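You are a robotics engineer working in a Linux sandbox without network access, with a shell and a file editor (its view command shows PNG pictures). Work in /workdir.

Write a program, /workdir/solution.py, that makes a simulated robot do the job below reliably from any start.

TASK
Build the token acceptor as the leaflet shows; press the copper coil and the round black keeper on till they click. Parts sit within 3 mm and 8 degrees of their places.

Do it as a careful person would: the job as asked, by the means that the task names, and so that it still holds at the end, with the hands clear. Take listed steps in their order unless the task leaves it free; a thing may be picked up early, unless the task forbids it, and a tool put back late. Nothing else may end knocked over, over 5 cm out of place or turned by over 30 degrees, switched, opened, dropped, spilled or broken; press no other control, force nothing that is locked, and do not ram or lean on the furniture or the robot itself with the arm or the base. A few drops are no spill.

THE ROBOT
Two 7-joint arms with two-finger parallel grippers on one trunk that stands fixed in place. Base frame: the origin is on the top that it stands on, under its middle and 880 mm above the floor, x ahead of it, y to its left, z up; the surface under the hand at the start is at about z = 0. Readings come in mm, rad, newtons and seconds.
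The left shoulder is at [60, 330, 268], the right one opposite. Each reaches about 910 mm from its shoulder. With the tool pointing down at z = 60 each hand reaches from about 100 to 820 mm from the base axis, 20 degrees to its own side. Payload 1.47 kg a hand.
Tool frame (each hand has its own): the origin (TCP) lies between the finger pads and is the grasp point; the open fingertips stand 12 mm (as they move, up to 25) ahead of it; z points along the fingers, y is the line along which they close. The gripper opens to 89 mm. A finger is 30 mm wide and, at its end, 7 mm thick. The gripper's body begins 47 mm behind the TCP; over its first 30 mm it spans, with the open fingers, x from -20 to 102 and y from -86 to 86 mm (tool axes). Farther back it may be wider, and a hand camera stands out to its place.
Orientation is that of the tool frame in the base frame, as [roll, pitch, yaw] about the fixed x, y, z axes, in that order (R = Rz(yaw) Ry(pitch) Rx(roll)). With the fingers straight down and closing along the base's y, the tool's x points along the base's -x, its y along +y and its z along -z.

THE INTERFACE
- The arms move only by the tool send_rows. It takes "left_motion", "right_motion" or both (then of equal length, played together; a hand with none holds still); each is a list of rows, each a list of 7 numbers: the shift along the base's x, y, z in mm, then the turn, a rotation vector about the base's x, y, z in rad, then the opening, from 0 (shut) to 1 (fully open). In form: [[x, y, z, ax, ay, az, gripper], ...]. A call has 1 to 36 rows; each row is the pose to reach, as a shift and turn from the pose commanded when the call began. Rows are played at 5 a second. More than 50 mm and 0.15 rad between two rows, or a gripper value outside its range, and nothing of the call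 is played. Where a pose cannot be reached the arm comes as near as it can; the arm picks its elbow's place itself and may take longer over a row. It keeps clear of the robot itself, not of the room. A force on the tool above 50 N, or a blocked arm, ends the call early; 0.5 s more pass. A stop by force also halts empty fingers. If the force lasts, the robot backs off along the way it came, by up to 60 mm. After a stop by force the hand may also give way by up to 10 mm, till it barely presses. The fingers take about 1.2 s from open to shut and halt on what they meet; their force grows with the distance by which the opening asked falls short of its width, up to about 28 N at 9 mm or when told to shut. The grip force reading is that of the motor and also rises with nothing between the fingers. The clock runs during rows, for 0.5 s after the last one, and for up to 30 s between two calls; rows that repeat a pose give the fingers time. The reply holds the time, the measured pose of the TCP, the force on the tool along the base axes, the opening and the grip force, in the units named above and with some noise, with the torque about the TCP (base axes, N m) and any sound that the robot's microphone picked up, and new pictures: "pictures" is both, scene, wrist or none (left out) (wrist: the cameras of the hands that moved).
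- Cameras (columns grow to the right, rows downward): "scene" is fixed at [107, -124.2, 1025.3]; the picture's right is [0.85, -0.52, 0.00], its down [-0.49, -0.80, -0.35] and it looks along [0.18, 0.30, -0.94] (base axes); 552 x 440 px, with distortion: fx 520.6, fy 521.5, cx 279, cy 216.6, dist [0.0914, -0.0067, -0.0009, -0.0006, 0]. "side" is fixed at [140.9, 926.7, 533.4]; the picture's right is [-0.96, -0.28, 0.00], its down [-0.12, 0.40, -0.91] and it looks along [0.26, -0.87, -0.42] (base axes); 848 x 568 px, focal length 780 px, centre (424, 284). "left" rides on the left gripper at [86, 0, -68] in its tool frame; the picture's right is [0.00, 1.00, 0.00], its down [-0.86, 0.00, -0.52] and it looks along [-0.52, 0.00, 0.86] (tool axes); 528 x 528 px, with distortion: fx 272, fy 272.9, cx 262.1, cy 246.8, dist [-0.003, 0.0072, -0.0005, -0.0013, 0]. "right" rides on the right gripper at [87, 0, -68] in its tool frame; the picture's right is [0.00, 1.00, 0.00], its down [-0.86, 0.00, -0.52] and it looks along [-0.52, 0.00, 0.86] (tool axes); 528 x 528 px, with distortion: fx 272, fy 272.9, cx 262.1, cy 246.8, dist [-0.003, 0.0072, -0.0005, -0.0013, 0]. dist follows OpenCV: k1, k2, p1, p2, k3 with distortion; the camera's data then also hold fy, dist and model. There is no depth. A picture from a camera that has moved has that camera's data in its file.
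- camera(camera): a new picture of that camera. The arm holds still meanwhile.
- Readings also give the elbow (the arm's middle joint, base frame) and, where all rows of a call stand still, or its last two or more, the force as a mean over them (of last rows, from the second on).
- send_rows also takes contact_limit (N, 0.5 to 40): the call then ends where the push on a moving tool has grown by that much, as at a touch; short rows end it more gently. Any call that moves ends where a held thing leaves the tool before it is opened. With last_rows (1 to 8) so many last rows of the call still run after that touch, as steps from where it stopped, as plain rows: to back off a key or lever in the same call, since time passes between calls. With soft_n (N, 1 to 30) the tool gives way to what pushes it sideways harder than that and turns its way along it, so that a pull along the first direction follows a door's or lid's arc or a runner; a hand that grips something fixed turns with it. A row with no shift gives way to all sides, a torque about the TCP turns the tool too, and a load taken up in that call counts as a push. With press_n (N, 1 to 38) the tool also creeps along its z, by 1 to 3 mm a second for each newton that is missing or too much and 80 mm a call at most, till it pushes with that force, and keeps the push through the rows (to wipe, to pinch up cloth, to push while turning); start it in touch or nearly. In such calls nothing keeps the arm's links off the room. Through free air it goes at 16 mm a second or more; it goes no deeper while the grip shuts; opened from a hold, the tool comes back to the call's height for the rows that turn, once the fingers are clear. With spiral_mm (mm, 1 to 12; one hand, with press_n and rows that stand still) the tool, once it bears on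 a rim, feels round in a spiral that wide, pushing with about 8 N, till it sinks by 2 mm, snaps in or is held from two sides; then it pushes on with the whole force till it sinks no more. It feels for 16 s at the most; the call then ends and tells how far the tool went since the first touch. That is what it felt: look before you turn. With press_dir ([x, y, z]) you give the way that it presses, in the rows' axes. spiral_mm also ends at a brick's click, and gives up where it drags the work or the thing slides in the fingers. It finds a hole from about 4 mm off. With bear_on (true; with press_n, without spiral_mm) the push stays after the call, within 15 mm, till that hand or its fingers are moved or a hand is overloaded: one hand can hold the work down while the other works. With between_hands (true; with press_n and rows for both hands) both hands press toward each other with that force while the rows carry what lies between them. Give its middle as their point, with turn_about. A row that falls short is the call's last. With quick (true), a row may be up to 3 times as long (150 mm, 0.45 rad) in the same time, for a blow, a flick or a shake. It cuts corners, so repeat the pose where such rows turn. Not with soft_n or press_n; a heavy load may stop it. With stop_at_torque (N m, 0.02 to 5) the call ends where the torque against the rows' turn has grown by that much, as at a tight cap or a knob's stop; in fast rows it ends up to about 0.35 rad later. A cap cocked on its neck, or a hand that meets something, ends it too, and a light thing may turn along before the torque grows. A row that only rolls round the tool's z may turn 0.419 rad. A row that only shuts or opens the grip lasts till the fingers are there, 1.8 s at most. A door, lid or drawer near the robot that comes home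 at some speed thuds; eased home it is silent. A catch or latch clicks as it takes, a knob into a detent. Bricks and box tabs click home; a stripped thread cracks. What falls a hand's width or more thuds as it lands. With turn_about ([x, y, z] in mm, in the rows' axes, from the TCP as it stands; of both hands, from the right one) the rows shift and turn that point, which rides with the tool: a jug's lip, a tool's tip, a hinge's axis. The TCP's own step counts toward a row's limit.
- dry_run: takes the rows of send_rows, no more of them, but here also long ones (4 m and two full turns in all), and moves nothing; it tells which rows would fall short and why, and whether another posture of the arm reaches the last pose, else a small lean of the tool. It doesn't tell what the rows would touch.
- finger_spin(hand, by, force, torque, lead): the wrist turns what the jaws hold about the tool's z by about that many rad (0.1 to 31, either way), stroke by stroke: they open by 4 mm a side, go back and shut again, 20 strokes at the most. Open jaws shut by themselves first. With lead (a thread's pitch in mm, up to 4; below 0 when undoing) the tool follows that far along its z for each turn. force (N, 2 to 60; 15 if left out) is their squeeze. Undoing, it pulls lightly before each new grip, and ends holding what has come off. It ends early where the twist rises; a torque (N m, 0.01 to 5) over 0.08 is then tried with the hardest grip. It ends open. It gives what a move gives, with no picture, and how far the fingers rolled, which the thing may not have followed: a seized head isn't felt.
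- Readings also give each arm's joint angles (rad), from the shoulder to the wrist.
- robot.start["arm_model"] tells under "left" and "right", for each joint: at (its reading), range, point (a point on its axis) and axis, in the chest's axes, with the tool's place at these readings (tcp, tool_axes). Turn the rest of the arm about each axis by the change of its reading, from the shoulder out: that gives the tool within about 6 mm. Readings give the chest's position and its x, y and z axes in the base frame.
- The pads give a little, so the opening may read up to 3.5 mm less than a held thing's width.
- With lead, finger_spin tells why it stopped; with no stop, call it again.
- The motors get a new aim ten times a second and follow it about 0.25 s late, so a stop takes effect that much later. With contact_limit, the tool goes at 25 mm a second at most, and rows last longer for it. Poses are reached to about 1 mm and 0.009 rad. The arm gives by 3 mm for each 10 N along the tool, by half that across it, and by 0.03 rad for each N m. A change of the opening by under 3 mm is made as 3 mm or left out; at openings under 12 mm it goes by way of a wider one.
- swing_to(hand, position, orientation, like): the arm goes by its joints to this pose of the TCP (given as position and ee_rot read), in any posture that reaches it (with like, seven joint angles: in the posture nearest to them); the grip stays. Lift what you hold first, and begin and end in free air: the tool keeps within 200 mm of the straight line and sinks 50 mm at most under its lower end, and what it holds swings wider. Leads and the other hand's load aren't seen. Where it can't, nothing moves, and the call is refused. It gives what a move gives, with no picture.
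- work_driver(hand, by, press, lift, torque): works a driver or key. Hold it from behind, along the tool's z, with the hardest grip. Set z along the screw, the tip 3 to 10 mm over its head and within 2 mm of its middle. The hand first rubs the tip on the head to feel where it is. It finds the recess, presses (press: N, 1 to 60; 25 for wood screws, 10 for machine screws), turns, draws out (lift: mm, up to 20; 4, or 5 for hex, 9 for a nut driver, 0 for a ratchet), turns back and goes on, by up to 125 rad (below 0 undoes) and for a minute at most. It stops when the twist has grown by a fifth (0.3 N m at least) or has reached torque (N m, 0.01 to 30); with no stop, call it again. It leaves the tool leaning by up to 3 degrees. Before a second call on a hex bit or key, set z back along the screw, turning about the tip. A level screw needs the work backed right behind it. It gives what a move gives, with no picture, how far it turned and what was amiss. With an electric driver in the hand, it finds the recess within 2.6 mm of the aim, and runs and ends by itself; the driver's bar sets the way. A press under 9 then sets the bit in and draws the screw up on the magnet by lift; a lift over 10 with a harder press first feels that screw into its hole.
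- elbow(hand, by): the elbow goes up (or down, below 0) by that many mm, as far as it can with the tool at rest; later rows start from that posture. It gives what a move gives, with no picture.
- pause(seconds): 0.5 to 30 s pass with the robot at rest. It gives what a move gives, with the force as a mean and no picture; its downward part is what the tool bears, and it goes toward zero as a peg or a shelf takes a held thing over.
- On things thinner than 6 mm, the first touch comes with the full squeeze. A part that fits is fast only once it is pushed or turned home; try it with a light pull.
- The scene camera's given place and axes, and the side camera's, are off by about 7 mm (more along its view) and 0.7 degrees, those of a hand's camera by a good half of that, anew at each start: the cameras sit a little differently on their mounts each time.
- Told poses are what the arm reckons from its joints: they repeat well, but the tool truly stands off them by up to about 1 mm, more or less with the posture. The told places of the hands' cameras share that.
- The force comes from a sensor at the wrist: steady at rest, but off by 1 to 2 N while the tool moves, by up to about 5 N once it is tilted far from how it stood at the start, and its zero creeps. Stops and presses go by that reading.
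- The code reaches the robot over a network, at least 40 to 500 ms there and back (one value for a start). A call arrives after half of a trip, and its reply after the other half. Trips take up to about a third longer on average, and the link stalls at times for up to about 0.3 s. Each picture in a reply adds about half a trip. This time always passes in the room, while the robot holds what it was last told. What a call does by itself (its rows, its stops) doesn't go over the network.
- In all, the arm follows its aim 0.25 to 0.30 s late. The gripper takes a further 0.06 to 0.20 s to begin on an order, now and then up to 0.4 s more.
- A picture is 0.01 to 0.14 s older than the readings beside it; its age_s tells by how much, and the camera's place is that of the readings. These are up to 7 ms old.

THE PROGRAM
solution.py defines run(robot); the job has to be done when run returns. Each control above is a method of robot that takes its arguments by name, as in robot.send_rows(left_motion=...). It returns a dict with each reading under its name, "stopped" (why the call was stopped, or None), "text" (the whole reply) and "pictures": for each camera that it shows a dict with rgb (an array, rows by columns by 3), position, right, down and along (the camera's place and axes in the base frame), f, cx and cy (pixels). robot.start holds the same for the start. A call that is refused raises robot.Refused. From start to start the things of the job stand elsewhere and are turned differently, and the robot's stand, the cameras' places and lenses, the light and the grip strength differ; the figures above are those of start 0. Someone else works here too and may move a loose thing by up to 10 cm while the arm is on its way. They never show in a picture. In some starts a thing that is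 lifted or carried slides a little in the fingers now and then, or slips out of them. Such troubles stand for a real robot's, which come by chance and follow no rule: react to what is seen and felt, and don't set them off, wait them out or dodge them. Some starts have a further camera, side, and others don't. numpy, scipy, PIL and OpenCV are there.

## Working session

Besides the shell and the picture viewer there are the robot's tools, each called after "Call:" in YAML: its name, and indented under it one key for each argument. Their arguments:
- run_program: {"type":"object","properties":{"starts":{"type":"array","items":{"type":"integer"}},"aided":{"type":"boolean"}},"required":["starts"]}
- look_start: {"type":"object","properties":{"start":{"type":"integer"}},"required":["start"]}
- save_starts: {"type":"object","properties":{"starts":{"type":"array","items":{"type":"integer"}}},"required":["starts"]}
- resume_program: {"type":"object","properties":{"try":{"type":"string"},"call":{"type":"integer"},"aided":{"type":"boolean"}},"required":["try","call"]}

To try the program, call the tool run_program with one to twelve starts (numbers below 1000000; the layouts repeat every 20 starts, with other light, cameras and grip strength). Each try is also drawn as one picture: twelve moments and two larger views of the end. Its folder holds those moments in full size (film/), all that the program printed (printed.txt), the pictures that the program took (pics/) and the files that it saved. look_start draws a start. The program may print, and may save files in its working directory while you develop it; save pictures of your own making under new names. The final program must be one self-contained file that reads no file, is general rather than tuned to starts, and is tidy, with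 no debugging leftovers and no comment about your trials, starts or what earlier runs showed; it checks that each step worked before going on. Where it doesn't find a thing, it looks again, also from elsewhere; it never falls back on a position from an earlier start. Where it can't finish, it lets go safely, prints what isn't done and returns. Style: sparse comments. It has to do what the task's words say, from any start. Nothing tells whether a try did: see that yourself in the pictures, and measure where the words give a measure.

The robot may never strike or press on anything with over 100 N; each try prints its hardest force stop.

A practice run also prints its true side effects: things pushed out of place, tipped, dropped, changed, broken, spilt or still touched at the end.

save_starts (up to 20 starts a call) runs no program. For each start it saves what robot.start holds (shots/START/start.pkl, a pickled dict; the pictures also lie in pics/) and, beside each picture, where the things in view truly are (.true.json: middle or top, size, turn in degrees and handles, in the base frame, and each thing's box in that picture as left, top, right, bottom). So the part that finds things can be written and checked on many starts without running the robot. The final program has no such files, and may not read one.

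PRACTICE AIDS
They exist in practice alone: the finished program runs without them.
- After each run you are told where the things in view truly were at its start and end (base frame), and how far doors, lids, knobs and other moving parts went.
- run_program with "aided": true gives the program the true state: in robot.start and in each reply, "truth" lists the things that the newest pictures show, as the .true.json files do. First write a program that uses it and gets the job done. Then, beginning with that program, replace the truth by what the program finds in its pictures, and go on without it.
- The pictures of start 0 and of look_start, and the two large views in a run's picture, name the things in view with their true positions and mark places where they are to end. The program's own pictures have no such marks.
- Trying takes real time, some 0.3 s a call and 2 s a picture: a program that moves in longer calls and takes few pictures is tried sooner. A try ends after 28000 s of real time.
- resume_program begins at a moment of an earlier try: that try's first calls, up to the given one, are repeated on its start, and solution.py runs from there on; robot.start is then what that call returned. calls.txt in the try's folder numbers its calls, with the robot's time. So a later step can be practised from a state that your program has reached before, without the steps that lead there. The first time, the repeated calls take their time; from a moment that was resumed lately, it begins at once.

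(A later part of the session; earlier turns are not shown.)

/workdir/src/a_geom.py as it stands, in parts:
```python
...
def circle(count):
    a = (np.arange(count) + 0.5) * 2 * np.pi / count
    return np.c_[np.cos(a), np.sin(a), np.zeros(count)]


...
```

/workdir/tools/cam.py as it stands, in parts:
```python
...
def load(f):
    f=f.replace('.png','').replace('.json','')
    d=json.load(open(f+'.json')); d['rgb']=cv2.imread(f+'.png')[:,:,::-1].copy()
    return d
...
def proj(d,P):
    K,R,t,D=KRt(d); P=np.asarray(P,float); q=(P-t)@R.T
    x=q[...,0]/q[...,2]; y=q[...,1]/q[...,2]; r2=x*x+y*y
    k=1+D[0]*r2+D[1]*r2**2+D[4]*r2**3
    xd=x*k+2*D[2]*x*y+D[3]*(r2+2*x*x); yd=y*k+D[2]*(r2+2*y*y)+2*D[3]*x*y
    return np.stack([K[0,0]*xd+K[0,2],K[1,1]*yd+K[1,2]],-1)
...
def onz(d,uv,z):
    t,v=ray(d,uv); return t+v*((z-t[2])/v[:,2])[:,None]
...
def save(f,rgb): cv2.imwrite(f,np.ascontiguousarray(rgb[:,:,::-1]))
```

```bash
cd /workdir && ls -la . src tools data runs && cat src/a_geom.py
```

```text
.:
total 44
drwxr-xr-x 10 agent agent 4096 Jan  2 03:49 .
drwxr-xr-x 22 root  root  4096 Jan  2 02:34 ..
drwxr-xr-x  2 agent agent 4096 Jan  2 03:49 data
drwxr-xr-x  2 agent agent 4096 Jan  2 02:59 out
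drwxr-xr-x  2 agent agent 4096 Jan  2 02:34 pics
drwxr-xr-x 30 agent agent 4096 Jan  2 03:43 runs
drwxr-xr-x 22 agent agent 4096 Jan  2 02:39 shots
-rw-r--r--  1 agent agent 1638 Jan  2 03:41 solution.py
drwxr-xr-x  3 agent agent 4096 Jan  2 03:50 src
drwxr-xr-x  3 agent agent 4096 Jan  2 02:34 start0
drwxr-xr-x  2 agent agent 4096 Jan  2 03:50 tools

data:
total 425028
drwxr-xr-x  2 agent agent     4096 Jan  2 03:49 .
drwxr-xr-x 10 agent agent     4096 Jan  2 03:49 ..
-rw-r--r--  1 agent agent 20961003 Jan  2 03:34 0.pkl
-rw-r--r--  1 agent agent 21799297 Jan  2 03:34 1.pkl
-rw-r--r--  1 agent agent 21799130 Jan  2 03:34 10.pkl
-rw-r--r--  1 agent agent 21800934 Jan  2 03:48 11.pkl
-rw-r--r--  1 agent agent 21801101 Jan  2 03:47 12.pkl
-rw-r--r--  1 agent agent 21801046 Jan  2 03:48 13.pkl
-rw-r--r--  1 agent agent 21801333 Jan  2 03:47 14.pkl
-rw-r--r--  1 agent agent 21801073 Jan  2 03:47 15.pkl
-rw-r--r--  1 agent agent 21801004 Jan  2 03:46 16.pkl
-rw-r--r--  1 agent agent 21800734 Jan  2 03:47 17.pkl
-rw-r--r--  1 agent agent 21801091 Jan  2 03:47 18.pkl
-rw-r--r--  1 agent agent 21801159 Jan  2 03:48 19.pkl
-rw-r--r--  1 agent agent 21798945 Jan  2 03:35 2.pkl
-rw-r--r--  1 agent agent 21799301 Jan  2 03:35 3.pkl
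-rw-r--r--  1 agent agent 21799171 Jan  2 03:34 4.pkl
-rw-r--r--  1 agent agent 21799286 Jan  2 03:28 5.pkl
-rw-r--r--  1 agent agent 21799274 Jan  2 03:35 6.pkl
-rw-r--r--  1 agent agent 21799160 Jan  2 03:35 7.pkl
-rw-r--r--  1 agent agent 21799466 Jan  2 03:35 8.pkl
-rw-r--r--  1 agent agent 21799337 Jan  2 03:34 9.pkl

runs:
total 120
drwxr-xr-x 30 agent agent 4096 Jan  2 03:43 .
drwxr-xr-x 10 agent agent 4096 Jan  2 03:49 ..
drwxr-xr-x  4 agent agent 4096 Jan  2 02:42 002_start0
drwxr-xr-x  4 agent agent 4096 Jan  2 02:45 003_start0
drwxr-xr-x  4 agent agent 4096 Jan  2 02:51 004_start0
drwxr-xr-x  4 agent agent 4096 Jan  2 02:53 004_start14
drwxr-xr-x  4 agent agent 4096 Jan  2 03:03 005_start0
drwxr-xr-x  4 agent agent 4096 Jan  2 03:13 006_start5
drwxr-xr-x  4 agent agent 4096 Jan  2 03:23 007_start5
drwxr-xr-x  4 agent agent 4096 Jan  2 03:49 008_start5
drwxr-xr-x  4 agent agent 4096 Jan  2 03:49 009_start0
drwxr-xr-x  4 agent agent 4096 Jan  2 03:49 009_start1
drwxr-xr-x  4 agent agent 4096 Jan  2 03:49 009_start10
drwxr-xr-x  4 agent agent 4096 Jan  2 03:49 009_start2
drwxr-xr-x  4 agent agent 4096 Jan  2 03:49 009_start3
drwxr-xr-x  4 agent agent 4096 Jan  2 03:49 009_start4
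drwxr-xr-x  4 agent agent 4096 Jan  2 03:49 009_start6
drwxr-xr-x  4 agent agent 4096 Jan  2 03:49 009_start7
drwxr-xr-x  4 agent agent 4096 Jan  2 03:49 009_start8
drwxr-xr-x  4 agent agent 4096 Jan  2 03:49 009_start9
drwxr-xr-x  4 agent agent 4096 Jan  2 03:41 010_start5
drwxr-xr-x  4 agent agent 4096 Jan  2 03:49 011_start11
drwxr-xr-x  4 agent agent 4096 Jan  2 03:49 011_start12
drwxr-xr-x  4 agent agent 4096 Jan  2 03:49 011_start13
drwxr-xr-x  4 agent agent 4096 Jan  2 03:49 011_start14
drwxr-xr-x  4 agent agent 4096 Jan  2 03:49 011_start15
drwxr-xr-x  4 agent agent 4096 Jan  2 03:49 011_start16
drwxr-xr-x  4 agent agent 4096 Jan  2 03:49 011_start17
drwxr-xr-x  4 agent agent 4096 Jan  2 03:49 011_start18
drwxr-xr-x  4 agent agent 4096 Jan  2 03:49 011_start19

src:
total 36
drwxr-xr-x  3 agent agent 4096 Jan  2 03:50 .
drwxr-xr-x 10 agent agent 4096 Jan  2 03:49 ..
drwxr-xr-x  2 agent agent 4096 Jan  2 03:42 __pycache__
-rw-r--r--  1 agent agent 6822 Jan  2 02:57 a_geom.py
-rw-r--r--  1 agent agent 4680 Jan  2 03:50 b_models.py
-rw-r--r--  1 agent agent 6804 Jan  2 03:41 e_hand.py

tools:
total 88
drwxr-xr-x  2 agent agent 4096 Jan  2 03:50 .
drwxr-xr-x 10 agent agent 4096 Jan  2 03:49 ..
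-rw-r--r--  1 agent agent 2566 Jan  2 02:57 cal_ch.py
-rw-r--r--  1 agent agent 1403 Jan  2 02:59 cal_parts.py
-rw-r--r--  1 agent agent 3890 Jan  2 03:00 cal_parts2.py
-rw-r--r--  1 agent agent 5268 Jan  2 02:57 calib.py
-rw-r--r--  1 agent agent 1362 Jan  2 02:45 cam.py
-rw-r--r--  1 agent agent 1638 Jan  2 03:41 collect.py
-rw-r--r--  1 agent agent 1563 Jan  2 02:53 crops.py
-rw-r--r--  1 agent agent  817 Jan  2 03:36 fk.py
-rw-r--r--  1 agent agent 1715 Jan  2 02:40 lib0.py
-rw-r--r--  1 agent agent  316 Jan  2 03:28 sheet.py
-rw-r--r--  1 agent agent  785 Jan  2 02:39 t1.py
-rw-r--r--  1 agent agent 1265 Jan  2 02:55 t2.py
-rw-r--r--  1 agent agent 1133 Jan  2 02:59 t3.py
-rw-r--r--  1 agent agent  951 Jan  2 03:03 t4.py
-rw-r--r--  1 agent agent 1218 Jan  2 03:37 t5.py
-rw-r--r--  1 agent agent 1892 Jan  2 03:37 t6.py
-rw-r--r--  1 agent agent  698 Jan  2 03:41 t7.py
-rw-r--r--  1 agent agent  669 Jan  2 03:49 t8.py
-rw-r--r--  1 agent agent 1774 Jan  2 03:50 t9.py
import itertools

import cv2
import numpy as np
from scipy import ndimage
from scipy.spatial.transform import Rotation

X, Y, Z = np.eye(3)


# ---------------------------------------------------------------- poses and solids

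def turn(axis, degrees):
    return Rotation.from_rotvec(np.radians(degrees) * np.asarray(axis, float)).as_matrix()


def pose(R=None, p=(0, 0, 0)):
    T = np.eye(4)
    T[:3, :3] = np.eye(3) if R is None else R
    T[:3, 3] = p
    return T


def inv(T):
    return pose(T[:3, :3].T, -T[:3, :3].T @ T[:3, 3])


def carry(T, points):
    return np.asarray(points, float) @ T[:3, :3].T + T[:3, 3]


def shifted(T, shift):
    return pose(T[:3, :3], T[:3, 3] + shift)


def nudged(T, step):
    """T shifted by step[:3] and turned about its own origin by the rotation vector step[3:]."""
    return pose(Rotation.from_rotvec(step[3:]).as_matrix() @ T[:3, :3], T[:3, 3] + step[:3])


def offset(T, origin):
    return np.r_[T[:3, 3] - origin[:3, 3], Rotation.from_matrix(T[:3, :3] @ origin[:3, :3].T).as_rotvec()]


def apart(A, B):
    """Distance in mm and angle in degrees between two poses."""
    step = offset(A, B)
    return np.linalg.norm(step[:3]), np.degrees(np.linalg.norm(step[3:]))


def unit(v):
    v = np.asarray(v, float)
    return v / np.maximum(np.linalg.norm(v, axis=-1, keepdims=True), 1e-12)


def angle(a, b):
    return np.degrees(np.arccos(np.clip(unit(a) @ unit(b), -1, 1)))


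def aligning(a, b):
    """The least turn that takes direction a to direction b."""
    axis = np.cross(a, b)
    if np.linalg.norm(axis) < 1e-9:
        axis = np.cross(a, X if abs(a[0]) < 0.9 else Y)
    return turn(unit(axis), angle(a, b))


def box(x0, x1, y0, y1, z0, z1, colour=None):
    lo, hi = np.array([x0, y0, z0], float), np.array([x1, y1, z1], float)
    return False, (lo + hi) / 2, (hi - lo) / 2, colour


def rod(x, y, radius, z0, z1, colour=None):
    return True, np.array([x, y, (z0 + z1) / 2]), np.array([radius, radius, (z1 - z0) / 2]), colour


SIGNS = np.array(list(itertools.product((-1, 1), repeat=3)), float)


def circle(count):
    a = (np.arange(count) + 0.5) * 2 * np.pi / count
    return np.c_[np.cos(a), np.sin(a), np.zeros(count)]


class Shape:
    """A union of boxes and upright rods, with upright holes."""

    def __init__(self, solids, holes=(), spacing=1.2):
        self.round = np.array([s[0] for s in solids])
        self.centre = np.array([s[1] for s in solids])
        self.half = np.array([s[2] for s in solids])
        self.colour = [s[3] for s in solids]
        self.holes = list(holes)
        self.spacing = spacing
        self.hulls = [c + (np.r_[circle(20) - Z, circle(20) + Z] if r else SIGNS) * h for r, c, h, _ in solids]
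        self.corners = np.vstack(self.hulls)
        self.radius = np.linalg.norm(self.corners, axis=1).max()
        edges = []
        for index, (is_round, c, h, _) in enumerate(solids):
            if is_round:
                edges += [self._rim(c + s * h[2] * Z, h[0], 1, s * Z, index) for s in (-1, 1)]
                continue
            for k, sa, sb in itertools.product(range(3), (-1, 1), (-1, 1)):
                along, a, b = np.eye(3)[[k, (k + 1) % 3, (k + 2) % 3]]
                edges.append(self._line(c + (sa * a + sb * b) * h, along, h[k], sa * a, sb * b, index))
        for x, y, radius, z, side in self.holes:
            edges.append(self._rim(np.array([x, y, z]), radius, -1, side * Z, -1))
        self.edges = [np.concatenate(column) for column in zip(*edges)]

    def _line(self, middle, along, half, face_a, face_b, owner):
        count = max(1, int(round(2 * half / min(self.spacing * max(1, half / 16), 4))))
        reach = max(half - 0.9, 0)
        points = middle + np.outer(np.linspace(-reach, reach, count) if count > 1 else [0], along)
        return (points, *(np.tile(v, (count, 1)) for v in (along, face_a, face_b)), np.full(count, owner))

    def _rim(self, middle, radius, outward, face, owner):
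        count = max(8, int(round(2 * np.pi * radius / self.spacing)))
        ring = circle(count)
        return middle + radius * ring, np.cross(Z, ring), outward * ring, np.tile(face, (count, 1)), np.full(count, owner)

    def outline(self, eye):
        """Edge samples seen from eye: points, tangents, the two faces' normals and the solid they belong to."""
        edges = [self.edges]
        for index in np.flatnonzero(self.round):
            c, h = self.centre[index], self.half[index]
            toward = (eye - c) * [1, 1, 0]
            distance = np.linalg.norm(toward)
            if distance > 1.5 * h[0] and h[2] > 1.2:
                for side in (-1, 1):
                    out = turn(Z, side * np.degrees(np.arccos(h[0] / distance))) @ toward / distance
                    lean = 0.5 * toward / distance
                    edges.append(self._line(c + h[0] * out, Z, h[2], out + lean, out - lean, index))
        return [np.concatenate(column) for column in zip(*edges)]

    def spans(self, start, way, grow=0.0):
        """Where the rays start + t * way enter and leave each solid."""
        o = np.atleast_2d(start)[:, None, :] - self.centre
        d = np.atleast_2d(way)[:, None, :]
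        d = np.where(np.abs(d) < 1e-9, 1e-9, d)
        h = np.maximum(self.half + grow, 0.01)
        t0, t1 = (-h - o) / d, (h - o) / d
        near, far = np.minimum(t0, t1), np.maximum(t0, t1)
        enter, leave = near.max(2), far.min(2)
        if self.round.any():
            r = self.round
            a = (d[..., :2] ** 2).sum(2)
            b = (o[:, r, :2] * d[..., :2]).sum(2)
            square = b * b - a * ((o[:, r, :2] ** 2).sum(2) - h[r, 0] ** 2)
            root = np.sqrt(np.maximum(square, 0))
            enter[:, r] = np.maximum(near[:, r, 2], (-b - root) / a)
            leave[:, r] = np.where(square > 0, np.minimum(far[:, r, 2], (-b + root) / a), -np.inf)
        return enter, leave

    def hides(self, points, eye, grow=-0.06):
        enter, leave = self.spans(points, eye - points, grow)
        return ((enter < leave) & (leave > 0) & (enter < 1)).any(1)

    def first_hit(self, start, way):
        """The solid that each ray meets first (-1 for none) and how far along."""
        enter, leave = self.spans(start, way)
        enter = np.where((enter < leave) & (leave > 0), enter, np.inf)
        depth = enter.min(1)
        return np.where(np.isfinite(depth), enter.argmin(1), -1), depth

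    def distance(self, points):
        q = points[:, None, :] - self.centre
        d = np.abs(q) - self.half
        r = self.round
        d[:, r, 0] = np.hypot(q[:, r, 0], q[:, r, 1]) - self.half[r, 0]
        d[:, r, 1] = -1e3
        return (np.linalg.norm(np.maximum(d, 0), axis=2) + np.minimum(d.max(2), 0)).min(1)


def bore(x, y, radius, z0, z1):
    return [(x, y, radius, z0, -1), (x, y, radius, z1, 1)]
```

```bash
cd /workdir && cat src/b_models.py && cat src/e_hand.py
```

```text
from a_geom import *


# ---------------------------------------------------------------- what things look like

class Part:
    """A loose part in its own frame; place is in the chassis' frame and grips are (closing axis, width)."""

    def __init__(self, name, colour, solids, holes, place, grips, alike=(), entry=10.0, is_round=False, clicks=False):
        self.name, self.colour, self.place, self.grips = name, colour, place, grips
        self.shape = Shape(solids, holes)
        self.alike = [pose(R) for R in (np.eye(3), *alike)]
        self.entry, self.is_round, self.clicks = entry, is_round, clicks
        volumes = self.shape.half.prod(1)
        self.middle = volumes @ self.shape.centre / volumes.sum()


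def seat(x, y, z, yaw=0.0):
    return pose(turn(Z, yaw), (x, y, z))


HALF_TURNS = [turn(axis, 180) for axis in (X, Y, Z)]
RADIAL = [turn(Z, degrees) @ Y for degrees in range(0, 180, 15)]

MAGNET = Part("slug magnet", "black", [box(-11, 11, -8, 8, -8, 8, "black")], [], seat(28, 4, 50),
              [(Y, 16), (Z, 16), (X, 22)], entry=5.5,
              alike=HALF_TURNS + [turn(X, 90) @ R for R in (np.eye(3), *HALF_TURNS)])
ROCKER = Part("weighing rocker", "yellow",
              [rod(0, 0, 7.5, -7, 7, "yellow"), box(-22, -6, -4, 4, -7, 3, "yellow"),
               box(6, 18, -3, 3, -7, 3, "yellow"), box(13, 18, -13, -3, -7, 3, "yellow")],
              bore(0, 0, 2.9, -7, 7), seat(12, 40, 49, -90),
              [(turn(Z, degrees) @ Y, 15) for degrees in (0, -8, 8)] + [(Z, 14)], entry=12)
RAIL = Part("token rail", "yellow", [box(-31, 31, -6, 6, -6, 6, "yellow")],
            bore(-20, 0, 3, -6, 6) + bore(20, 0, 3, -6, 6), seat(-26, 22, 48, 78),
            [(Y, 12), (Z, 12), (X, 62)], alike=HALF_TURNS)
COIL = Part("lockout coil", "copper",
            [rod(0, 0, 10.5, -6.4, 6.4, "copper"), rod(0, 0, 11, 6.4, 7.5, "black"), rod(0, 0, 11, -7.5, -6.4, "black")],
            bore(0, 0, 3.3, -7.5, 7.5), seat(27, -28, 49.5), [(axis, 22) for axis in RADIAL] + [(Z, 15)],
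            alike=HALF_TURNS[:1], entry=11, is_round=True, clicks=True)
SWITCH = Part("credit switch", "blue",
              [box(-15, 15, -8, 8, -6, 6, "blue"), box(-13, -8, -10.7, -8, -2.7, 2.7, "red")]
              + [box(15, 23, y - 0.6, y + 0.6, -3, 3, "yellow") for y in (-5, 0, 5)],
              bore(-9, 0, 2.4, -6, 6) + bore(9, 0, 2.4, -6, 6), seat(-9, -30, 48, -90), [(Y, 16), (Z, 12)], entry=10.5)
PLATE = Part("gate plate", "teal", [box(-30, 6, -6, 6, 4, 19, "teal"), box(-67, 67, -46, 46, 0, 4)],
             [(x, y, 3.6, 4, 1) for x, y in ((-56, 36), (56, 36), (56, -36))], seat(0, 0, 60, -90), [(Y, 12)], entry=25)
LEVER = Part("return lever", "red", [box(-45, 43, -7, 7, -5.5, 5.5, "red"), box(-26, -12, -30, -7, -5.5, 5.5, "red")],
             bore(-36, 0, 3.6, -5.5, 5.5) + bore(36, 0, 3.6, -5.5, 5.5), seat(0, -56, 69.5), [(Y, 14), (Z, 11)], entry=21)
KEEPER = Part("lever keeper", "black", [rod(0, 0, 8, -8, 8, "black")], [(0, 0, 3.3, -8, -1)], seat(36, -56, 83),
              [(axis, 16) for axis in RADIAL] + [(Z, 16)], entry=10, is_round=True, clicks=True)
PARTS = [MAGNET, ROCKER, RAIL, COIL, SWITCH, PLATE, LEVER, KEEPER]

PINS = [(-30.16, 2.44, 2.5, 52), (-21.84, 41.56, 2.5, 52), (-9, -39, 2, 52.5), (-9, -21, 2, 52.5),
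        (12, 40, 2.5, 54), (27, -28, 3, 53), (5.5, 56, 1.3, 47), (18.5, 56, 1.3, 47)]
CHASSIS = Shape(
    [box(-48, 48, -70, 70, 37, 42), box(-52, 52, -75, 75, 12, 36.5), box(-48, 48, 70, 74.5, 37, 50),
     box(-55, 55, 75.3, 78.6, 18, 74), box(13.5, 16, -7.5, 15.5, 42, 47.5), box(40, 42.5, -7.5, 15.5, 42, 47.5),
     box(16, 40, -7.5, -5, 42, 47.5), box(16, 40, 13, 15.5, 42, 47.5)]
    + [rod(x, y, radius - 0.1, 42, top - 0.8) for x, y, radius, top in PINS]
    + [rod(x, y, 5, 42, 60) for x, y in ((36, -56), (36, 56), (-36, -56), (-41, 60))]
    + [rod(36, -56, 3, 60, 85), rod(36, 56, 3, 60, 68.5), rod(-36, -56, 3, 60, 68.5)], spacing=2)
BOARD_TOP = 12.0
BOARD = Shape([box(-90, 220, -190, 190, 0, BOARD_TOP)], spacing=4)


def fingertip(gap):
    """How far the fingertips stand ahead of the TCP."""
    return np.sqrt(55 ** 2 - (gap / 2 - 8.9) ** 2) - 30


def gripper(gap):
    tip, inner = fingertip(gap), gap / 2
    solids = []
    for side in (-1, 1):
        for half, near, far, back, front in ((15.3, 0, 7, 41, 0), (9, 7, 13.5, 45, 6), (15, 3, 26, 60, 40), (15, 0, 48, 88, 58)):
            solids.append(box(-half, half, *sorted([side * (inner + near), side * (inner + far)]), tip - back, tip - front))
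    return Shape(solids + [box(-31, 31, -53, 53, -150, -46), box(68, 104, -23, 23, -95, -47),
                           box(-58, -30, -25, 25, -140, -82), rod(0, 0, 50, -290, -150)], spacing=9)
from a_geom import *


# ---------------------------------------------------------------- moving the hands

DOWN = np.diag([1.0, -1.0, -1.0])
WIDEST = 88.7
TRAVEL = 150.0


class Trouble(Exception):
    """A step did not go as meant."""


def tool(position, heading, tilt=0.0):
    """A tool pose with the hand camera toward heading, tilted so that the camera rises."""
    return pose(turn(Z, heading) @ turn(Y, -tilt) @ DOWN, position)


def heading_of(T):
    return np.degrees(np.arctan2(T[1, 1], T[0, 1])) + 90


def backed(T, distance):
    return shifted(T, -distance * T[:3, 2])


def raised(T, height=TRAVEL):
    return shifted(T, Z * max(0.0, height - T[2, 3]))


def wrapped(degrees):
    return (degrees + 180) % 360 - 180


class Hand:
    def __init__(self, robot, side):
        self.robot, self.side = robot, side
        self.sign = 1 if side == "left" else -1
        self.shoulder = np.add(robot.start["chest position"], robot.start["arm_model"][side]["point"][0])
        self.mount = np.eye(4)
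        self.opening = 1.0
        self.read(robot.start)
        self.aim = self.now

    def read(self, reply):
        self.reply = reply
        self.now = pose(Rotation.from_euler("xyz", reply[self.side + "_ee_rot"]).as_matrix(),
                        reply[self.side + "_position"])
        self.gap = reply[self.side + "_finger_gap"]

    def bearing(self, point):
        return np.degrees(np.arctan2(point[1] - self.shoulder[1], point[0] - self.shoulder[0]))

    def twist(self, T):
        """The wrist's turn from the camera pointing away from the arm's foot."""
        return wrapped(heading_of(T) - self.bearing(T[:3, 3]))

    def over(self, point, twist, tilt=0.0):
        return tool(point, self.bearing(point) + twist, tilt)

    def wrist(self, T):
        back = backed(T, 247)[:3, 3]
        inward = self.shoulder - back
        return back + 76 * unit(inward - (inward @ T[:3, 2]) * T[:3, 2])

    def fold(self, T):
        """Distance from shoulder to wrist; under about 135 mm the elbow has to swing aside."""
        return np.linalg.norm(self.wrist(T) - self.shoulder)

    def _leg(self, A, B, twist, stride, swing):
        """Poses from A to B with soft ends; the wrist turns the way that keeps it off its stop."""
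        R, start, end = A[:3, :3], A[:3, 3], B[:3, 3]
        spin = self.twist(B) + self.bearing(end) - twist - self.bearing(start)
        rest = Rotation.from_matrix((turn(Z, spin) @ R).T @ B[:3, :3]).as_rotvec()
        steps = max(np.linalg.norm(end - start) / stride, (abs(spin) + np.degrees(np.linalg.norm(rest))) / swing)
        count = int(np.ceil(steps)) + (2 if steps > 0.5 else 1)
        pace = np.minimum(1, np.minimum(np.arange(count) + 1, count - np.arange(count)) / 2)
        least = min(np.linalg.norm((p - self.shoulder)[:2]) for p in (start, end, self.shoulder + 235 * X))
        poses = []
        for share in np.cumsum(pace) / pace.sum():
            point = start + share * (end - start)
            outward = (point - self.shoulder) * [1, 1, 0]
            point = point + unit(outward) * max(0.0, least - np.linalg.norm(outward))
            poses.append(pose(turn(Z, share * spin) @ R @ Rotation.from_rotvec(share * rest).as_matrix(), point))
        return poses

    def route(self, goals, stride=36.0, swing=7.5):
        joint = self.sign * np.degrees(self.reply[self.side + "_joint angles"][6])
        A, twist, poses = self.aim, joint + wrapped(self.twist(self.aim) - joint), []
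        for B in goals:
            poses += self._leg(A, B, twist, stride, swing)
            A, twist = B, self.twist(B)
        return poses

    def _rows(self, poses):
        return {self.side + "_motion": [[*map(float, offset(T, self.aim)), self.opening] for T in poses]}

    def send(self, poses, **options):
        self.read(self.robot.send_rows(**self._rows(poses), **options))
        self.aim = poses[-1]
        distance, degrees = apart(self.now, self.aim)
        if self.reply["stopped"] or distance > 4 or degrees > 2.5:
            self.aim = self.now
            return False
        return True

    def move(self, *goals, stride=36.0):
        poses = self.route(goals, stride) + [goals[-1]]
        for first in range(0, len(poses), 22):
            if not self.send(poses[first:first + 22]):
                raise Trouble(f"the {self.side} arm did not get there ({self.reply['stopped'] or 'out of reach'})")
        self.aim = nudged(self.aim, 0.15 * offset(self.now, self.aim))

    def way_to(self, goal):
        """Corners of a way over everything on the table."""
        if np.linalg.norm((goal - self.aim)[:2, 3]) < 12 and apart(goal, self.aim)[1] < 6:
            return [goal]
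        corners = [raised(self.aim)] if self.aim[2, 3] < TRAVEL - 8 else []
        return corners + ([raised(goal)] if goal[2, 3] < TRAVEL - 8 else []) + [goal]

    def travel(self, goal, stride=36.0):
        """Go to goal over everything on the table; the long leg goes by joints, with the elbow kept back."""
        corners = self.way_to(goal)
        top = 1 if len(corners) > 1 and self.aim[2, 3] < TRAVEL - 8 else 0
        if np.linalg.norm((goal - self.aim)[:2, 3]) < 60:
            return self.move(*corners, stride=stride)
        if top:
            self.move(corners[0], stride=stride)
        self.swing(corners[top])
        if corners[top + 1:]:
            self.move(goal, stride=stride)

    def swing(self, T):
        lean = np.clip((np.linalg.norm((self.wrist(T) - self.shoulder)[:2]) - 365) / 260, -1, 0.6)
        swivel = np.interp(T[0, 3], [260, 440], [0, -0.9])
        like = [-self.sign * np.radians(self.bearing(T[:3, 3])) - swivel * np.cos(lean), lean, swivel,
                min(2.35 - 0.9 * lean, 3.0), 0, 0.9, self.sign * np.radians(self.twist(T))]
        angles = Rotation.from_matrix(T[:3, :3]).as_euler("xyz")
        try:
            self.read(self.robot.swing_to(hand=self.side, position=T[:3, 3].tolist(), orientation=angles.tolist(),
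                                          like=[float(q) for q in like]))
        except self.robot.Refused:
            return self.move(T)
        self.aim = self.now if self.reply["stopped"] else T
        if self.reply["stopped"]:
            raise Trouble(f"the {self.side} arm did not get there ({self.reply['stopped']})")

    def can_reach(self, *goals):
        try:
            text = self.robot.dry_run(**self._rows(self.route(goals, 400, 80)))["text"]
        except self.robot.Refused:
            return False
        return "fall short" not in text

    def set_gap(self, gap):
        self.opening = float(np.clip(gap / WIDEST, 0, 1))
        self.read(self.robot.send_rows(**self._rows([self.aim] * 2)))

    def park(self):
        self.travel(self.over(np.r_[self.shoulder[:2] + [220, 150 * self.sign], 175], 0))
```

```bash
cd /workdir && cat tools/calib.py && cat tools/cam.py && cat tools/collect.py && cat tools/t9.py
```

```text
import sys; sys.path.insert(0,'tools'); sys.path.insert(0,'src')
from a_geom import *
from cam import load,save,glob
from scipy.optimize import least_squares
class V:
    def __init__(s,f):
        d=load(f); s.d=d; s.f=f
        R=np.array([d['right'],d['down'],d['along']],float).T; u,_,v=np.linalg.svd(R)
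        s.told=pose(u@v,d['position']); s.T=s.told
        s.img=cv2.GaussianBlur(d['rgb'].astype(np.float32),(0,0),0.6)
    def pc(s,q):
        d=s.d; D=d['dist']
        x=q[...,0]/q[...,2]; y=q[...,1]/q[...,2]; r2=x*x+y*y
        k=1+D[0]*r2+D[1]*r2**2+D[4]*r2**3
        xd=x*k+2*D[2]*x*y+D[3]*(r2+2*x*x); yd=y*k+D[2]*(r2+2*y*y)+2*D[3]*x*y
        return np.stack([d['f']*xd+d['cx'],d['fy']*yd+d['cy']],-1)
def match(v,shape,C,reach,sigma,vmax=285):
    eye=inv(C)[:3,3]
    P,Tn,Na,Nb,own=shape.outline(eye)
    q=carry(C,P); ok=(q[:,2]>20)&~shape.hides(P,eye)
    uv=v.pc(q); ok&=(uv>4).all(1)&(uv[:,0]<523)&(uv[:,1]<vmax)
    idx=np.flatnonzero(ok)
    if len(idx)<5: return None
    uv=uv[idx]; t=v.pc(carry(C,P[idx]+0.1*Tn[idx]))-uv; ln=np.linalg.norm(t,axis=1); t=unit(t); n=np.c_[t[:,1],-t[:,0]]
    # crowding
    dd=uv[None]-uv[:,None]; dn=np.abs((dd*n[:,None]).sum(2)); dt=np.abs((dd*t[:,None]).sum(2))
    crowd=((dn>0.6)&(dn<2.8)&(dt<dn*0.7+1.0)&(dn>dt*0.8)&(np.abs(t@t.T)>0.8)).any(1)
    s=np.arange(-reach-1,reach+1.01,0.5)
    prof=0
    for k in (-0.7,0,0.7):
        g=(uv[:,None]+n[:,None]*s[None,:,None]+t[:,None]*k).astype(np.float32)
        prof=prof+cv2.remap(v.img,g[...,0],g[...,1],cv2.INTER_CUBIC)/3
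    G=np.linalg.norm(prof[:,2:]-prof[:,:-2],axis=2); s=s[1:-1]
    pk=(G[:,1:-1]>=G[:,2:])&(G[:,1:-1]>G[:,:-2])
    sc=pk*np.sqrt(G[:,1:-1])*np.exp(-0.5*(s[1:-1]/sigma)**2)
    b=sc.argmax(1)+1; r=np.arange(len(b))
    a0,a1,a2=G[r,b-1],G[r,b],G[r,b+1]
    off=s[b]+0.25*(a0-a2)/np.minimum(a0-2*a1+a2,-1e-6)
    w=np.clip((a1-4)/12,0,1)*(sc.max(1)>0)*(ln>0.03)*np.where(crowd,0.15,1)
    off=np.clip(off,-reach,reach)
    return idx,uv+n*off[:,None],n,w
def frozen(shape,ref):
    return shape
def draw(v,shape,C,scale=3,box_=None):
    eye=inv(C)[:3,3]; P=shape.outline(eye)[0]; P=P[~shape.hides(P,eye)]
    uv=v.pc(carry(C,P))
    x0,y0,x1,y1=box_ or (0,0,528,300)
    M=np.array([[scale,0,-x0*scale],[0,scale,-y0*scale]],float)
    im=cv2.warpAffine(v.d['rgb'],M,(int((x1-x0)*scale),int((y1-y0)*scale)),flags=cv2.INTER_CUBIC)
    for u in (uv-[x0,y0])*scale:
        if abs(u).max()<5000: cv2.circle(im,(int(round(u[0])),int(round(u[1]))),1,(255,0,255),-1)
    return im
class Frozen(Shape):
    # keeps the sample counts of a reference so that samples move smoothly with the dimensions
    def __init__(s,solids,holes,ref,spacing):
        s.cnt=ref; s.k=0; s.rec=[]; Shape.__init__(s,solids,holes,spacing); s.k0=s.k
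    def _line(s,middle,along,half,fa,fb,owner):
        key=('l',owner,tuple(np.round(along)))
        count=s.cnt.setdefault(key,max(1,int(round(2*half/min(s.spacing*max(1,half/16),4)))))
        reach=max(half-0.9,0)
        points=middle+np.outer(np.linspace(-reach,reach,count) if count>1 else [0],along)
        return (points,*(np.tile(v,(count,1)) for v in (along,fa,fb)),np.full(count,owner))
    def _rim(s,middle,radius,outward,face,owner):
        count=s.cnt.setdefault(('r',owner),max(8,int(round(2*np.pi*radius/s.spacing))))
        ring=circle(count)
        return middle+radius*ring,np.cross(Z,ring),outward*ring,np.tile(face,(count,1)),np.full(count,owner)
    def outline(s,eye):
        edges=[s.edges]
        for index in np.flatnonzero(s.round):
            c,h=s.centre[index],s.half[index]
            toward=(eye-c)*[1,1,0]; distance=np.linalg.norm(toward)
            for side in (-1,1):
                out=turn(Z,side*np.degrees(np.arccos(min(1,h[0]/distance))))@toward/distance
                edges.append(s._line(c+h[0]*out,Z,h[2],out,out,index))
        return [np.concatenate(c) for c in zip(*edges)]
def solve(make,dims,free,views,Cs,sched,spacing=1.5,extra=None,nx=0):
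    """Cs(x,i) -> camera-from-object pose for view i from nx parameters"""
    cnt={}; x=np.zeros(nx); dims=dict(dims)
    def shp(d): return Frozen(*make(d),cnt,spacing)
    for reach,sigma,usedims in sched:
        S=shp(dims); M=[match(v,S,Cs(x,i),reach,sigma) for i,v in enumerate(views)]
        fr=free if usedims else []
        def res(y):
            d=dict(dims); d.update(zip(fr,y[nx:])); S=shp(d); out=[]
            for i,(v,m) in enumerate(zip(views,M)):
                if m is None: continue
                C=Cs(y[:nx],i); P=S.outline(inv(C)[:3,3])[0][m[0]]
                out.append(((v.pc(carry(C,P))-m[1])*m[2]).sum(1))
            return np.concatenate(out)
        w0=np.concatenate([m[3] for m in M if m is not None])
        y=np.r_[x,[dims[k] for k in fr]]; r=res(y)
        J=np.array([(res(y+1e-3*e)-r)/1e-3 for e in np.eye(len(y))]).T
        dy=np.zeros(len(y)); c=max(0.35,sigma/4)
        pw=np.r_[extra if extra is not None else np.zeros(nx),np.zeros(len(fr))]
        for k in range(8):
            e=r+J@dy; w=w0/(1+(e/c)**2)
            dy=-np.linalg.solve(J.T@(J*w[:,None])+np.diag(pw+0.3),J.T@(w*r)+pw*y)
        y=y+dy; x=y[:nx]; dims.update(zip(fr,y[nx:]))
        print('med |r| %.3f'%np.median(np.abs(e[w0>0.5])),len(e),flush=True)
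    return x,dims,shp(dims)
import numpy as np, cv2, json, glob
def load(f):
    f=f.replace('.png','').replace('.json','')
    d=json.load(open(f+'.json')); d['rgb']=cv2.imread(f+'.png')[:,:,::-1].copy()
    return d
def KRt(d):
    R=np.array([d['right'],d['down'],d['along']],float); u,_,v=np.linalg.svd(R); R=u@v
    K=np.array([[d['f'],0,d['cx']],[0,d.get('fy',d['f']),d['cy']],[0,0,1.]])
    return K,R,np.array(d['position'],float),np.array(d.get('dist',[0]*5),float)
def proj(d,P):
    K,R,t,D=KRt(d); P=np.asarray(P,float); q=(P-t)@R.T
    x=q[...,0]/q[...,2]; y=q[...,1]/q[...,2]; r2=x*x+y*y
    k=1+D[0]*r2+D[1]*r2**2+D[4]*r2**3
    xd=x*k+2*D[2]*x*y+D[3]*(r2+2*x*x); yd=y*k+D[2]*(r2+2*y*y)+2*D[3]*x*y
    return np.stack([K[0,0]*xd+K[0,2],K[1,1]*yd+K[1,2]],-1)
def ray(d,uv):
    K,R,t,D=KRt(d); n=cv2.undistortPoints(np.array(uv,float).reshape(-1,1,2),K,D).reshape(-1,2)
    v=np.c_[n,np.ones(len(n))]@R; return t,v/np.linalg.norm(v,axis=1,keepdims=True)
def onz(d,uv,z):
    t,v=ray(d,uv); return t+v*((z-t[2])/v[:,2])[:,None]
def rect(d,o,ex,ey,w,h,s):
    u,v=np.meshgrid(np.arange(int(w*s))/s,np.arange(int(h*s))/s)
    P=np.array(o,float)+u[...,None]*np.array(ex,float)+v[...,None]*np.array(ey,float)
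    uv=proj(d,P).astype(np.float32)
    return cv2.remap(d['rgb'],uv[...,0],uv[...,1],cv2.INTER_CUBIC)
def save(f,rgb): cv2.imwrite(f,np.ascontiguousarray(rgb[:,:,::-1]))
import sys; sys.path.insert(0,'/workdir/src')
from e_hand import *
import json,pickle
NAMES=['slug magnet','weighing rocker','token rail','lockout coil','credit switch','gate plate','return lever','lever keeper']
def run(robot):
    truth={}
    def note(r):
        for t in r.get('truth',[]): truth[t['name']]=t
    note(robot.start)
    L,R=Hand(robot,'left'),Hand(robot,'right')
    by=truth['token acceptor work board']['centre'][1]
    log=[]
    def snap(h,tag):
        r=robot.camera(camera=h.side); note(r)
        log.append(dict(tag=tag,side=h.side,pic=r['pictures'][h.side],tool=h.now,gap=h.gap,q=h.reply[h.side+'_joint angles'],truth={k:truth[k] for k in NAMES if k in truth}))
    for h in (L,R):
        h.move(pose(h.aim[:3,:3],[min(h.aim[0,3],285),h.aim[1,3],205])); h.park()
    for h in (L,R):
        for x,z in ((375,165),(228,200)):
            h.travel(tool([x,by+140*h.sign,z],0)); snap(h,'survey')
        for tw in (80,0,-80):
            h.travel(h.over([255,by,143],tw*h.sign)); snap(h,'calib')
        for n in NAMES:
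            c=np.array(truth[n]['centre'])
            if (c[1]>0)!=(h is L): continue
            for tw in (45,-45):
                c=np.array(truth[n]['centre'])
                for tilt in (0,-12,-24,-32):
                    T=backed(h.over(c,tw,tilt),125 if n=='gate plate' else 108)
                    if h.fold(T)>145: break
                try: h.travel(T); snap(h,n)
                except Trouble as e: print(n,e,h.reply['text'][-200:])

        h.park()
    pickle.dump(dict(log=log,by=by,start={k:robot.start[k] for k in robot.start if k!='pictures'}),open('data.pkl','wb'))
import sys,pickle; sys.path.insert(0,'tools')
from cam import *
import matplotlib; matplotlib.use('Agg'); import matplotlib.pyplot as plt
B=[];T=[];P={}
def ch(c): c=np.log(np.asarray(c,float)+8); return np.stack([c[...,0]-c[...,1],c[...,2]-c[...,1],c.mean(-1)],-1)
rng=np.random.default_rng(0)
for s in range(20):
    D=pickle.load(open(f'data/{s}.pkl','rb'))
    for e in D['log']:
        d=e['pic']; uv=np.mgrid[4:528:8,4:280:8].reshape(2,-1).T; p=onz(d,uv,12)-[320,D['by'],0]; c=d['rgb'][uv[:,1],uv[:,0]]
        b=(abs(p[:,0])<145)&(abs(p[:,1])<180)&~((abs(p[:,0]+65)<75)&(abs(p[:,1])<100)); t=((p[:,0]<-165)|(abs(p[:,1])>200))&(p[:,0]<140)&(p[:,0]>-240)&(abs(p[:,1])<330)
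        if b.sum()<100: print('few',s,e['tag'],b.sum()); continue
        ref=np.median(ch(c[b]),0); B.append(ref)
        if t.sum()>100: T.append(np.median(ch(c[t]),0)-ref)
        if e['tag'] in e['truth']:
            t=e['truth'][e['tag']]; cc=np.array(t['centre'],float)
            if e['tag']=='gate plate': a=np.radians(t['yaw']); cc+=[-12*np.cos(a),-12*np.sin(a),3]
            u=proj(d,cc).astype(int); r=7 if e['tag'] not in ('lockout coil','return lever') else 16
            px=ch(d['rgb'][u[1]-r:u[1]+r,u[0]-r:u[0]+r].reshape(-1,3))-ref
            P.setdefault(e['tag'],[]).append(px[rng.integers(len(px),size=60)])
B=np.array(B);T=np.array(T)
print('board',B.mean(0),B.std(0),B.min(0),B.max(0)); print('table-board',T.mean(0),T.std(0),T.min(0),T.max(0))
f,a=plt.subplots(1,2,figsize=(20,10))
for n,v in P.items():
    v=np.vstack(v); a[0].scatter(v[:,0],v[:,1],s=3,label=n); a[1].scatter(v[:,0],v[:,2],s=3)
a[0].scatter(T[:,0],T[:,1],c='k',s=4); a[1].scatter(T[:,0],T[:,2],c='k',s=4); a[0].legend(); a[0].grid(); a[1].grid(); plt.tight_layout(); plt.savefig('out/a.png',dpi=90)
```

```bash
cd /workdir && cat > tools/t9.py <<'EOF'
import sys,pickle; sys.path.insert(0,'tools')
from cam import *
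B=[];T=[];P={}
def ch(c): c=np.log(np.asarray(c,float)+8); return np.stack([c[...,0]-c[...,1],c[...,2]-c[...,1],c.mean(-1)],-1)
rng=np.random.default_rng(0)
for s in range(20):
    D=pickle.load(open(f'data/{s}.pkl','rb'))
    for e in D['log']:
        d=e['pic']; uv=np.mgrid[4:528:8,4:280:8].reshape(2,-1).T; p=onz(d,uv,12)-[320,D['by'],0]; c=d['rgb'][uv[:,1],uv[:,0]]
        b=(abs(p[:,0])<145)&(abs(p[:,1])<180)&~((abs(p[:,0]+65)<75)&(abs(p[:,1])<100)); t=((p[:,0]<-165)|(abs(p[:,1])>200))&(p[:,0]<140)&(p[:,0]>-240)&(abs(p[:,1])<330)
        if b.sum()<100: print('few',s,e['tag'],b.sum()); continue
        ref=np.median(ch(c[b]),0); B.append(ref)
        if t.sum()>100: T.append(np.median(ch(c[t]),0)-ref)
        if e['tag'] in e['truth']:
            t=e['truth'][e['tag']]; cc=np.array(t['centre'],float)
            if e['tag']=='gate plate': a=np.radians(t['yaw']); cc+=[-12*np.cos(a),-12*np.sin(a),3]
            u=proj(d,cc).astype(int); r=7 if e['tag'] not in ('lockout coil','return lever') else 16
            px=ch(d['rgb'][u[1]-r:u[1]+r,u[0]-r:u[0]+r].reshape(-1,3))-ref
            P.setdefault(e['tag'],[]).append(px[rng.integers(len(px),size=60)])
B=np.array(B);T=np.array(T)
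np.set_printoptions(precision=2,suppress=True)
print('board',B.mean(0),B.std(0),B.min(0),B.max(0)); print('table-board',T.mean(0),T.std(0),T.min(0),T.max(0))
cols=[(0,0,0),(220,200,0),(255,140,0),(160,80,30),(0,0,255),(0,180,180),(255,0,0),(150,0,200)]
im=np.full((800,1600,3),255,np.uint8)
for k in range(2):
    for g in np.arange(-2,2.1,0.5):
        cv2.line(im,(int(800*k+400+g*200),0),(int(800*k+400+g*200),800),(200,200,200)); cv2.line(im,(800*k,int(400-g*200)),(800*k+800,int(400-g*200)),(200,200,200))
order=['slug magnet','weighing rocker','token rail','lockout coil','credit switch','gate plate','return lever','lever keeper']
for n,c in zip(order,cols):
    v=np.vstack(P[n]); print(n,np.percentile(v,[10,50,90],axis=0).T.tolist().__repr__()[:0],np.percentile(v,[10,50,90],axis=0).T.round(2).tolist())
    for p in v:
        cv2.circle(im,(int(400+p[0]*200),int(400-p[1]*200)),1,c,-1); cv2.circle(im,(int(1200+p[0]*200),int(400-p[2]*200)),1,c,-1)
for p in T:
    cv2.circle(im,(int(400+p[0]*200),int(400-p[1]*200)),2,(0,255,0),-1); cv2.circle(im,(int(1200+p[0]*200),int(400-p[2]*200)),2,(0,255,0),-1)
save('out/a.png',im)
EOF
python3 tools/t9.py
```

```text
few 1 slug magnet 63
few 4 token rail 69
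few 5 slug magnet 82
few 6 token rail 82
few 8 token rail 48
few 15 token rail 60
board [-0.2  -0.15  4.6 ] [0.03 0.03 0.13] [-0.27 -0.21  4.1 ] [-0.09 -0.03  4.88]
table-board [0.18 0.11 0.48] [0.01 0.02 0.16] [ 0.1   0.02 -0.06] [0.21 0.13 0.96]
slug magnet  [[0.14, 0.21, 0.23], [0.08, 0.15, 0.18], [-1.19, -0.47, -0.09]]
weighing rocker  [[0.24, 0.36, 0.41], [-1.01, -0.68, -0.22], [-0.84, 0.06, 0.5]]
token rail  [[0.23, 0.38, 0.4], [-0.57, -0.48, -0.19], [-0.29, 0.31, 0.88]]
lockout coil  [[0.17, 0.22, 0.55], [-0.18, 0.13, 0.17], [-0.96, -0.38, 0.21]]
credit switch  [[-0.21, -0.06, 0.04], [0.37, 0.48, 0.58], [-0.72, -0.06, 0.31]]
gate plate  [[-0.48, -0.31, -0.07], [0.1, 0.14, 0.15], [-0.79, 0.06, 0.29]]
return lever  [[0.01, 0.26, 1.14], [-0.01, 0.03, 0.12], [-0.66, -0.2, 0.22]]
lever keeper  [[0.03, 0.19, 0.22], [0.02, 0.13, 0.16], [-1.04, -0.59, -0.11]]
```

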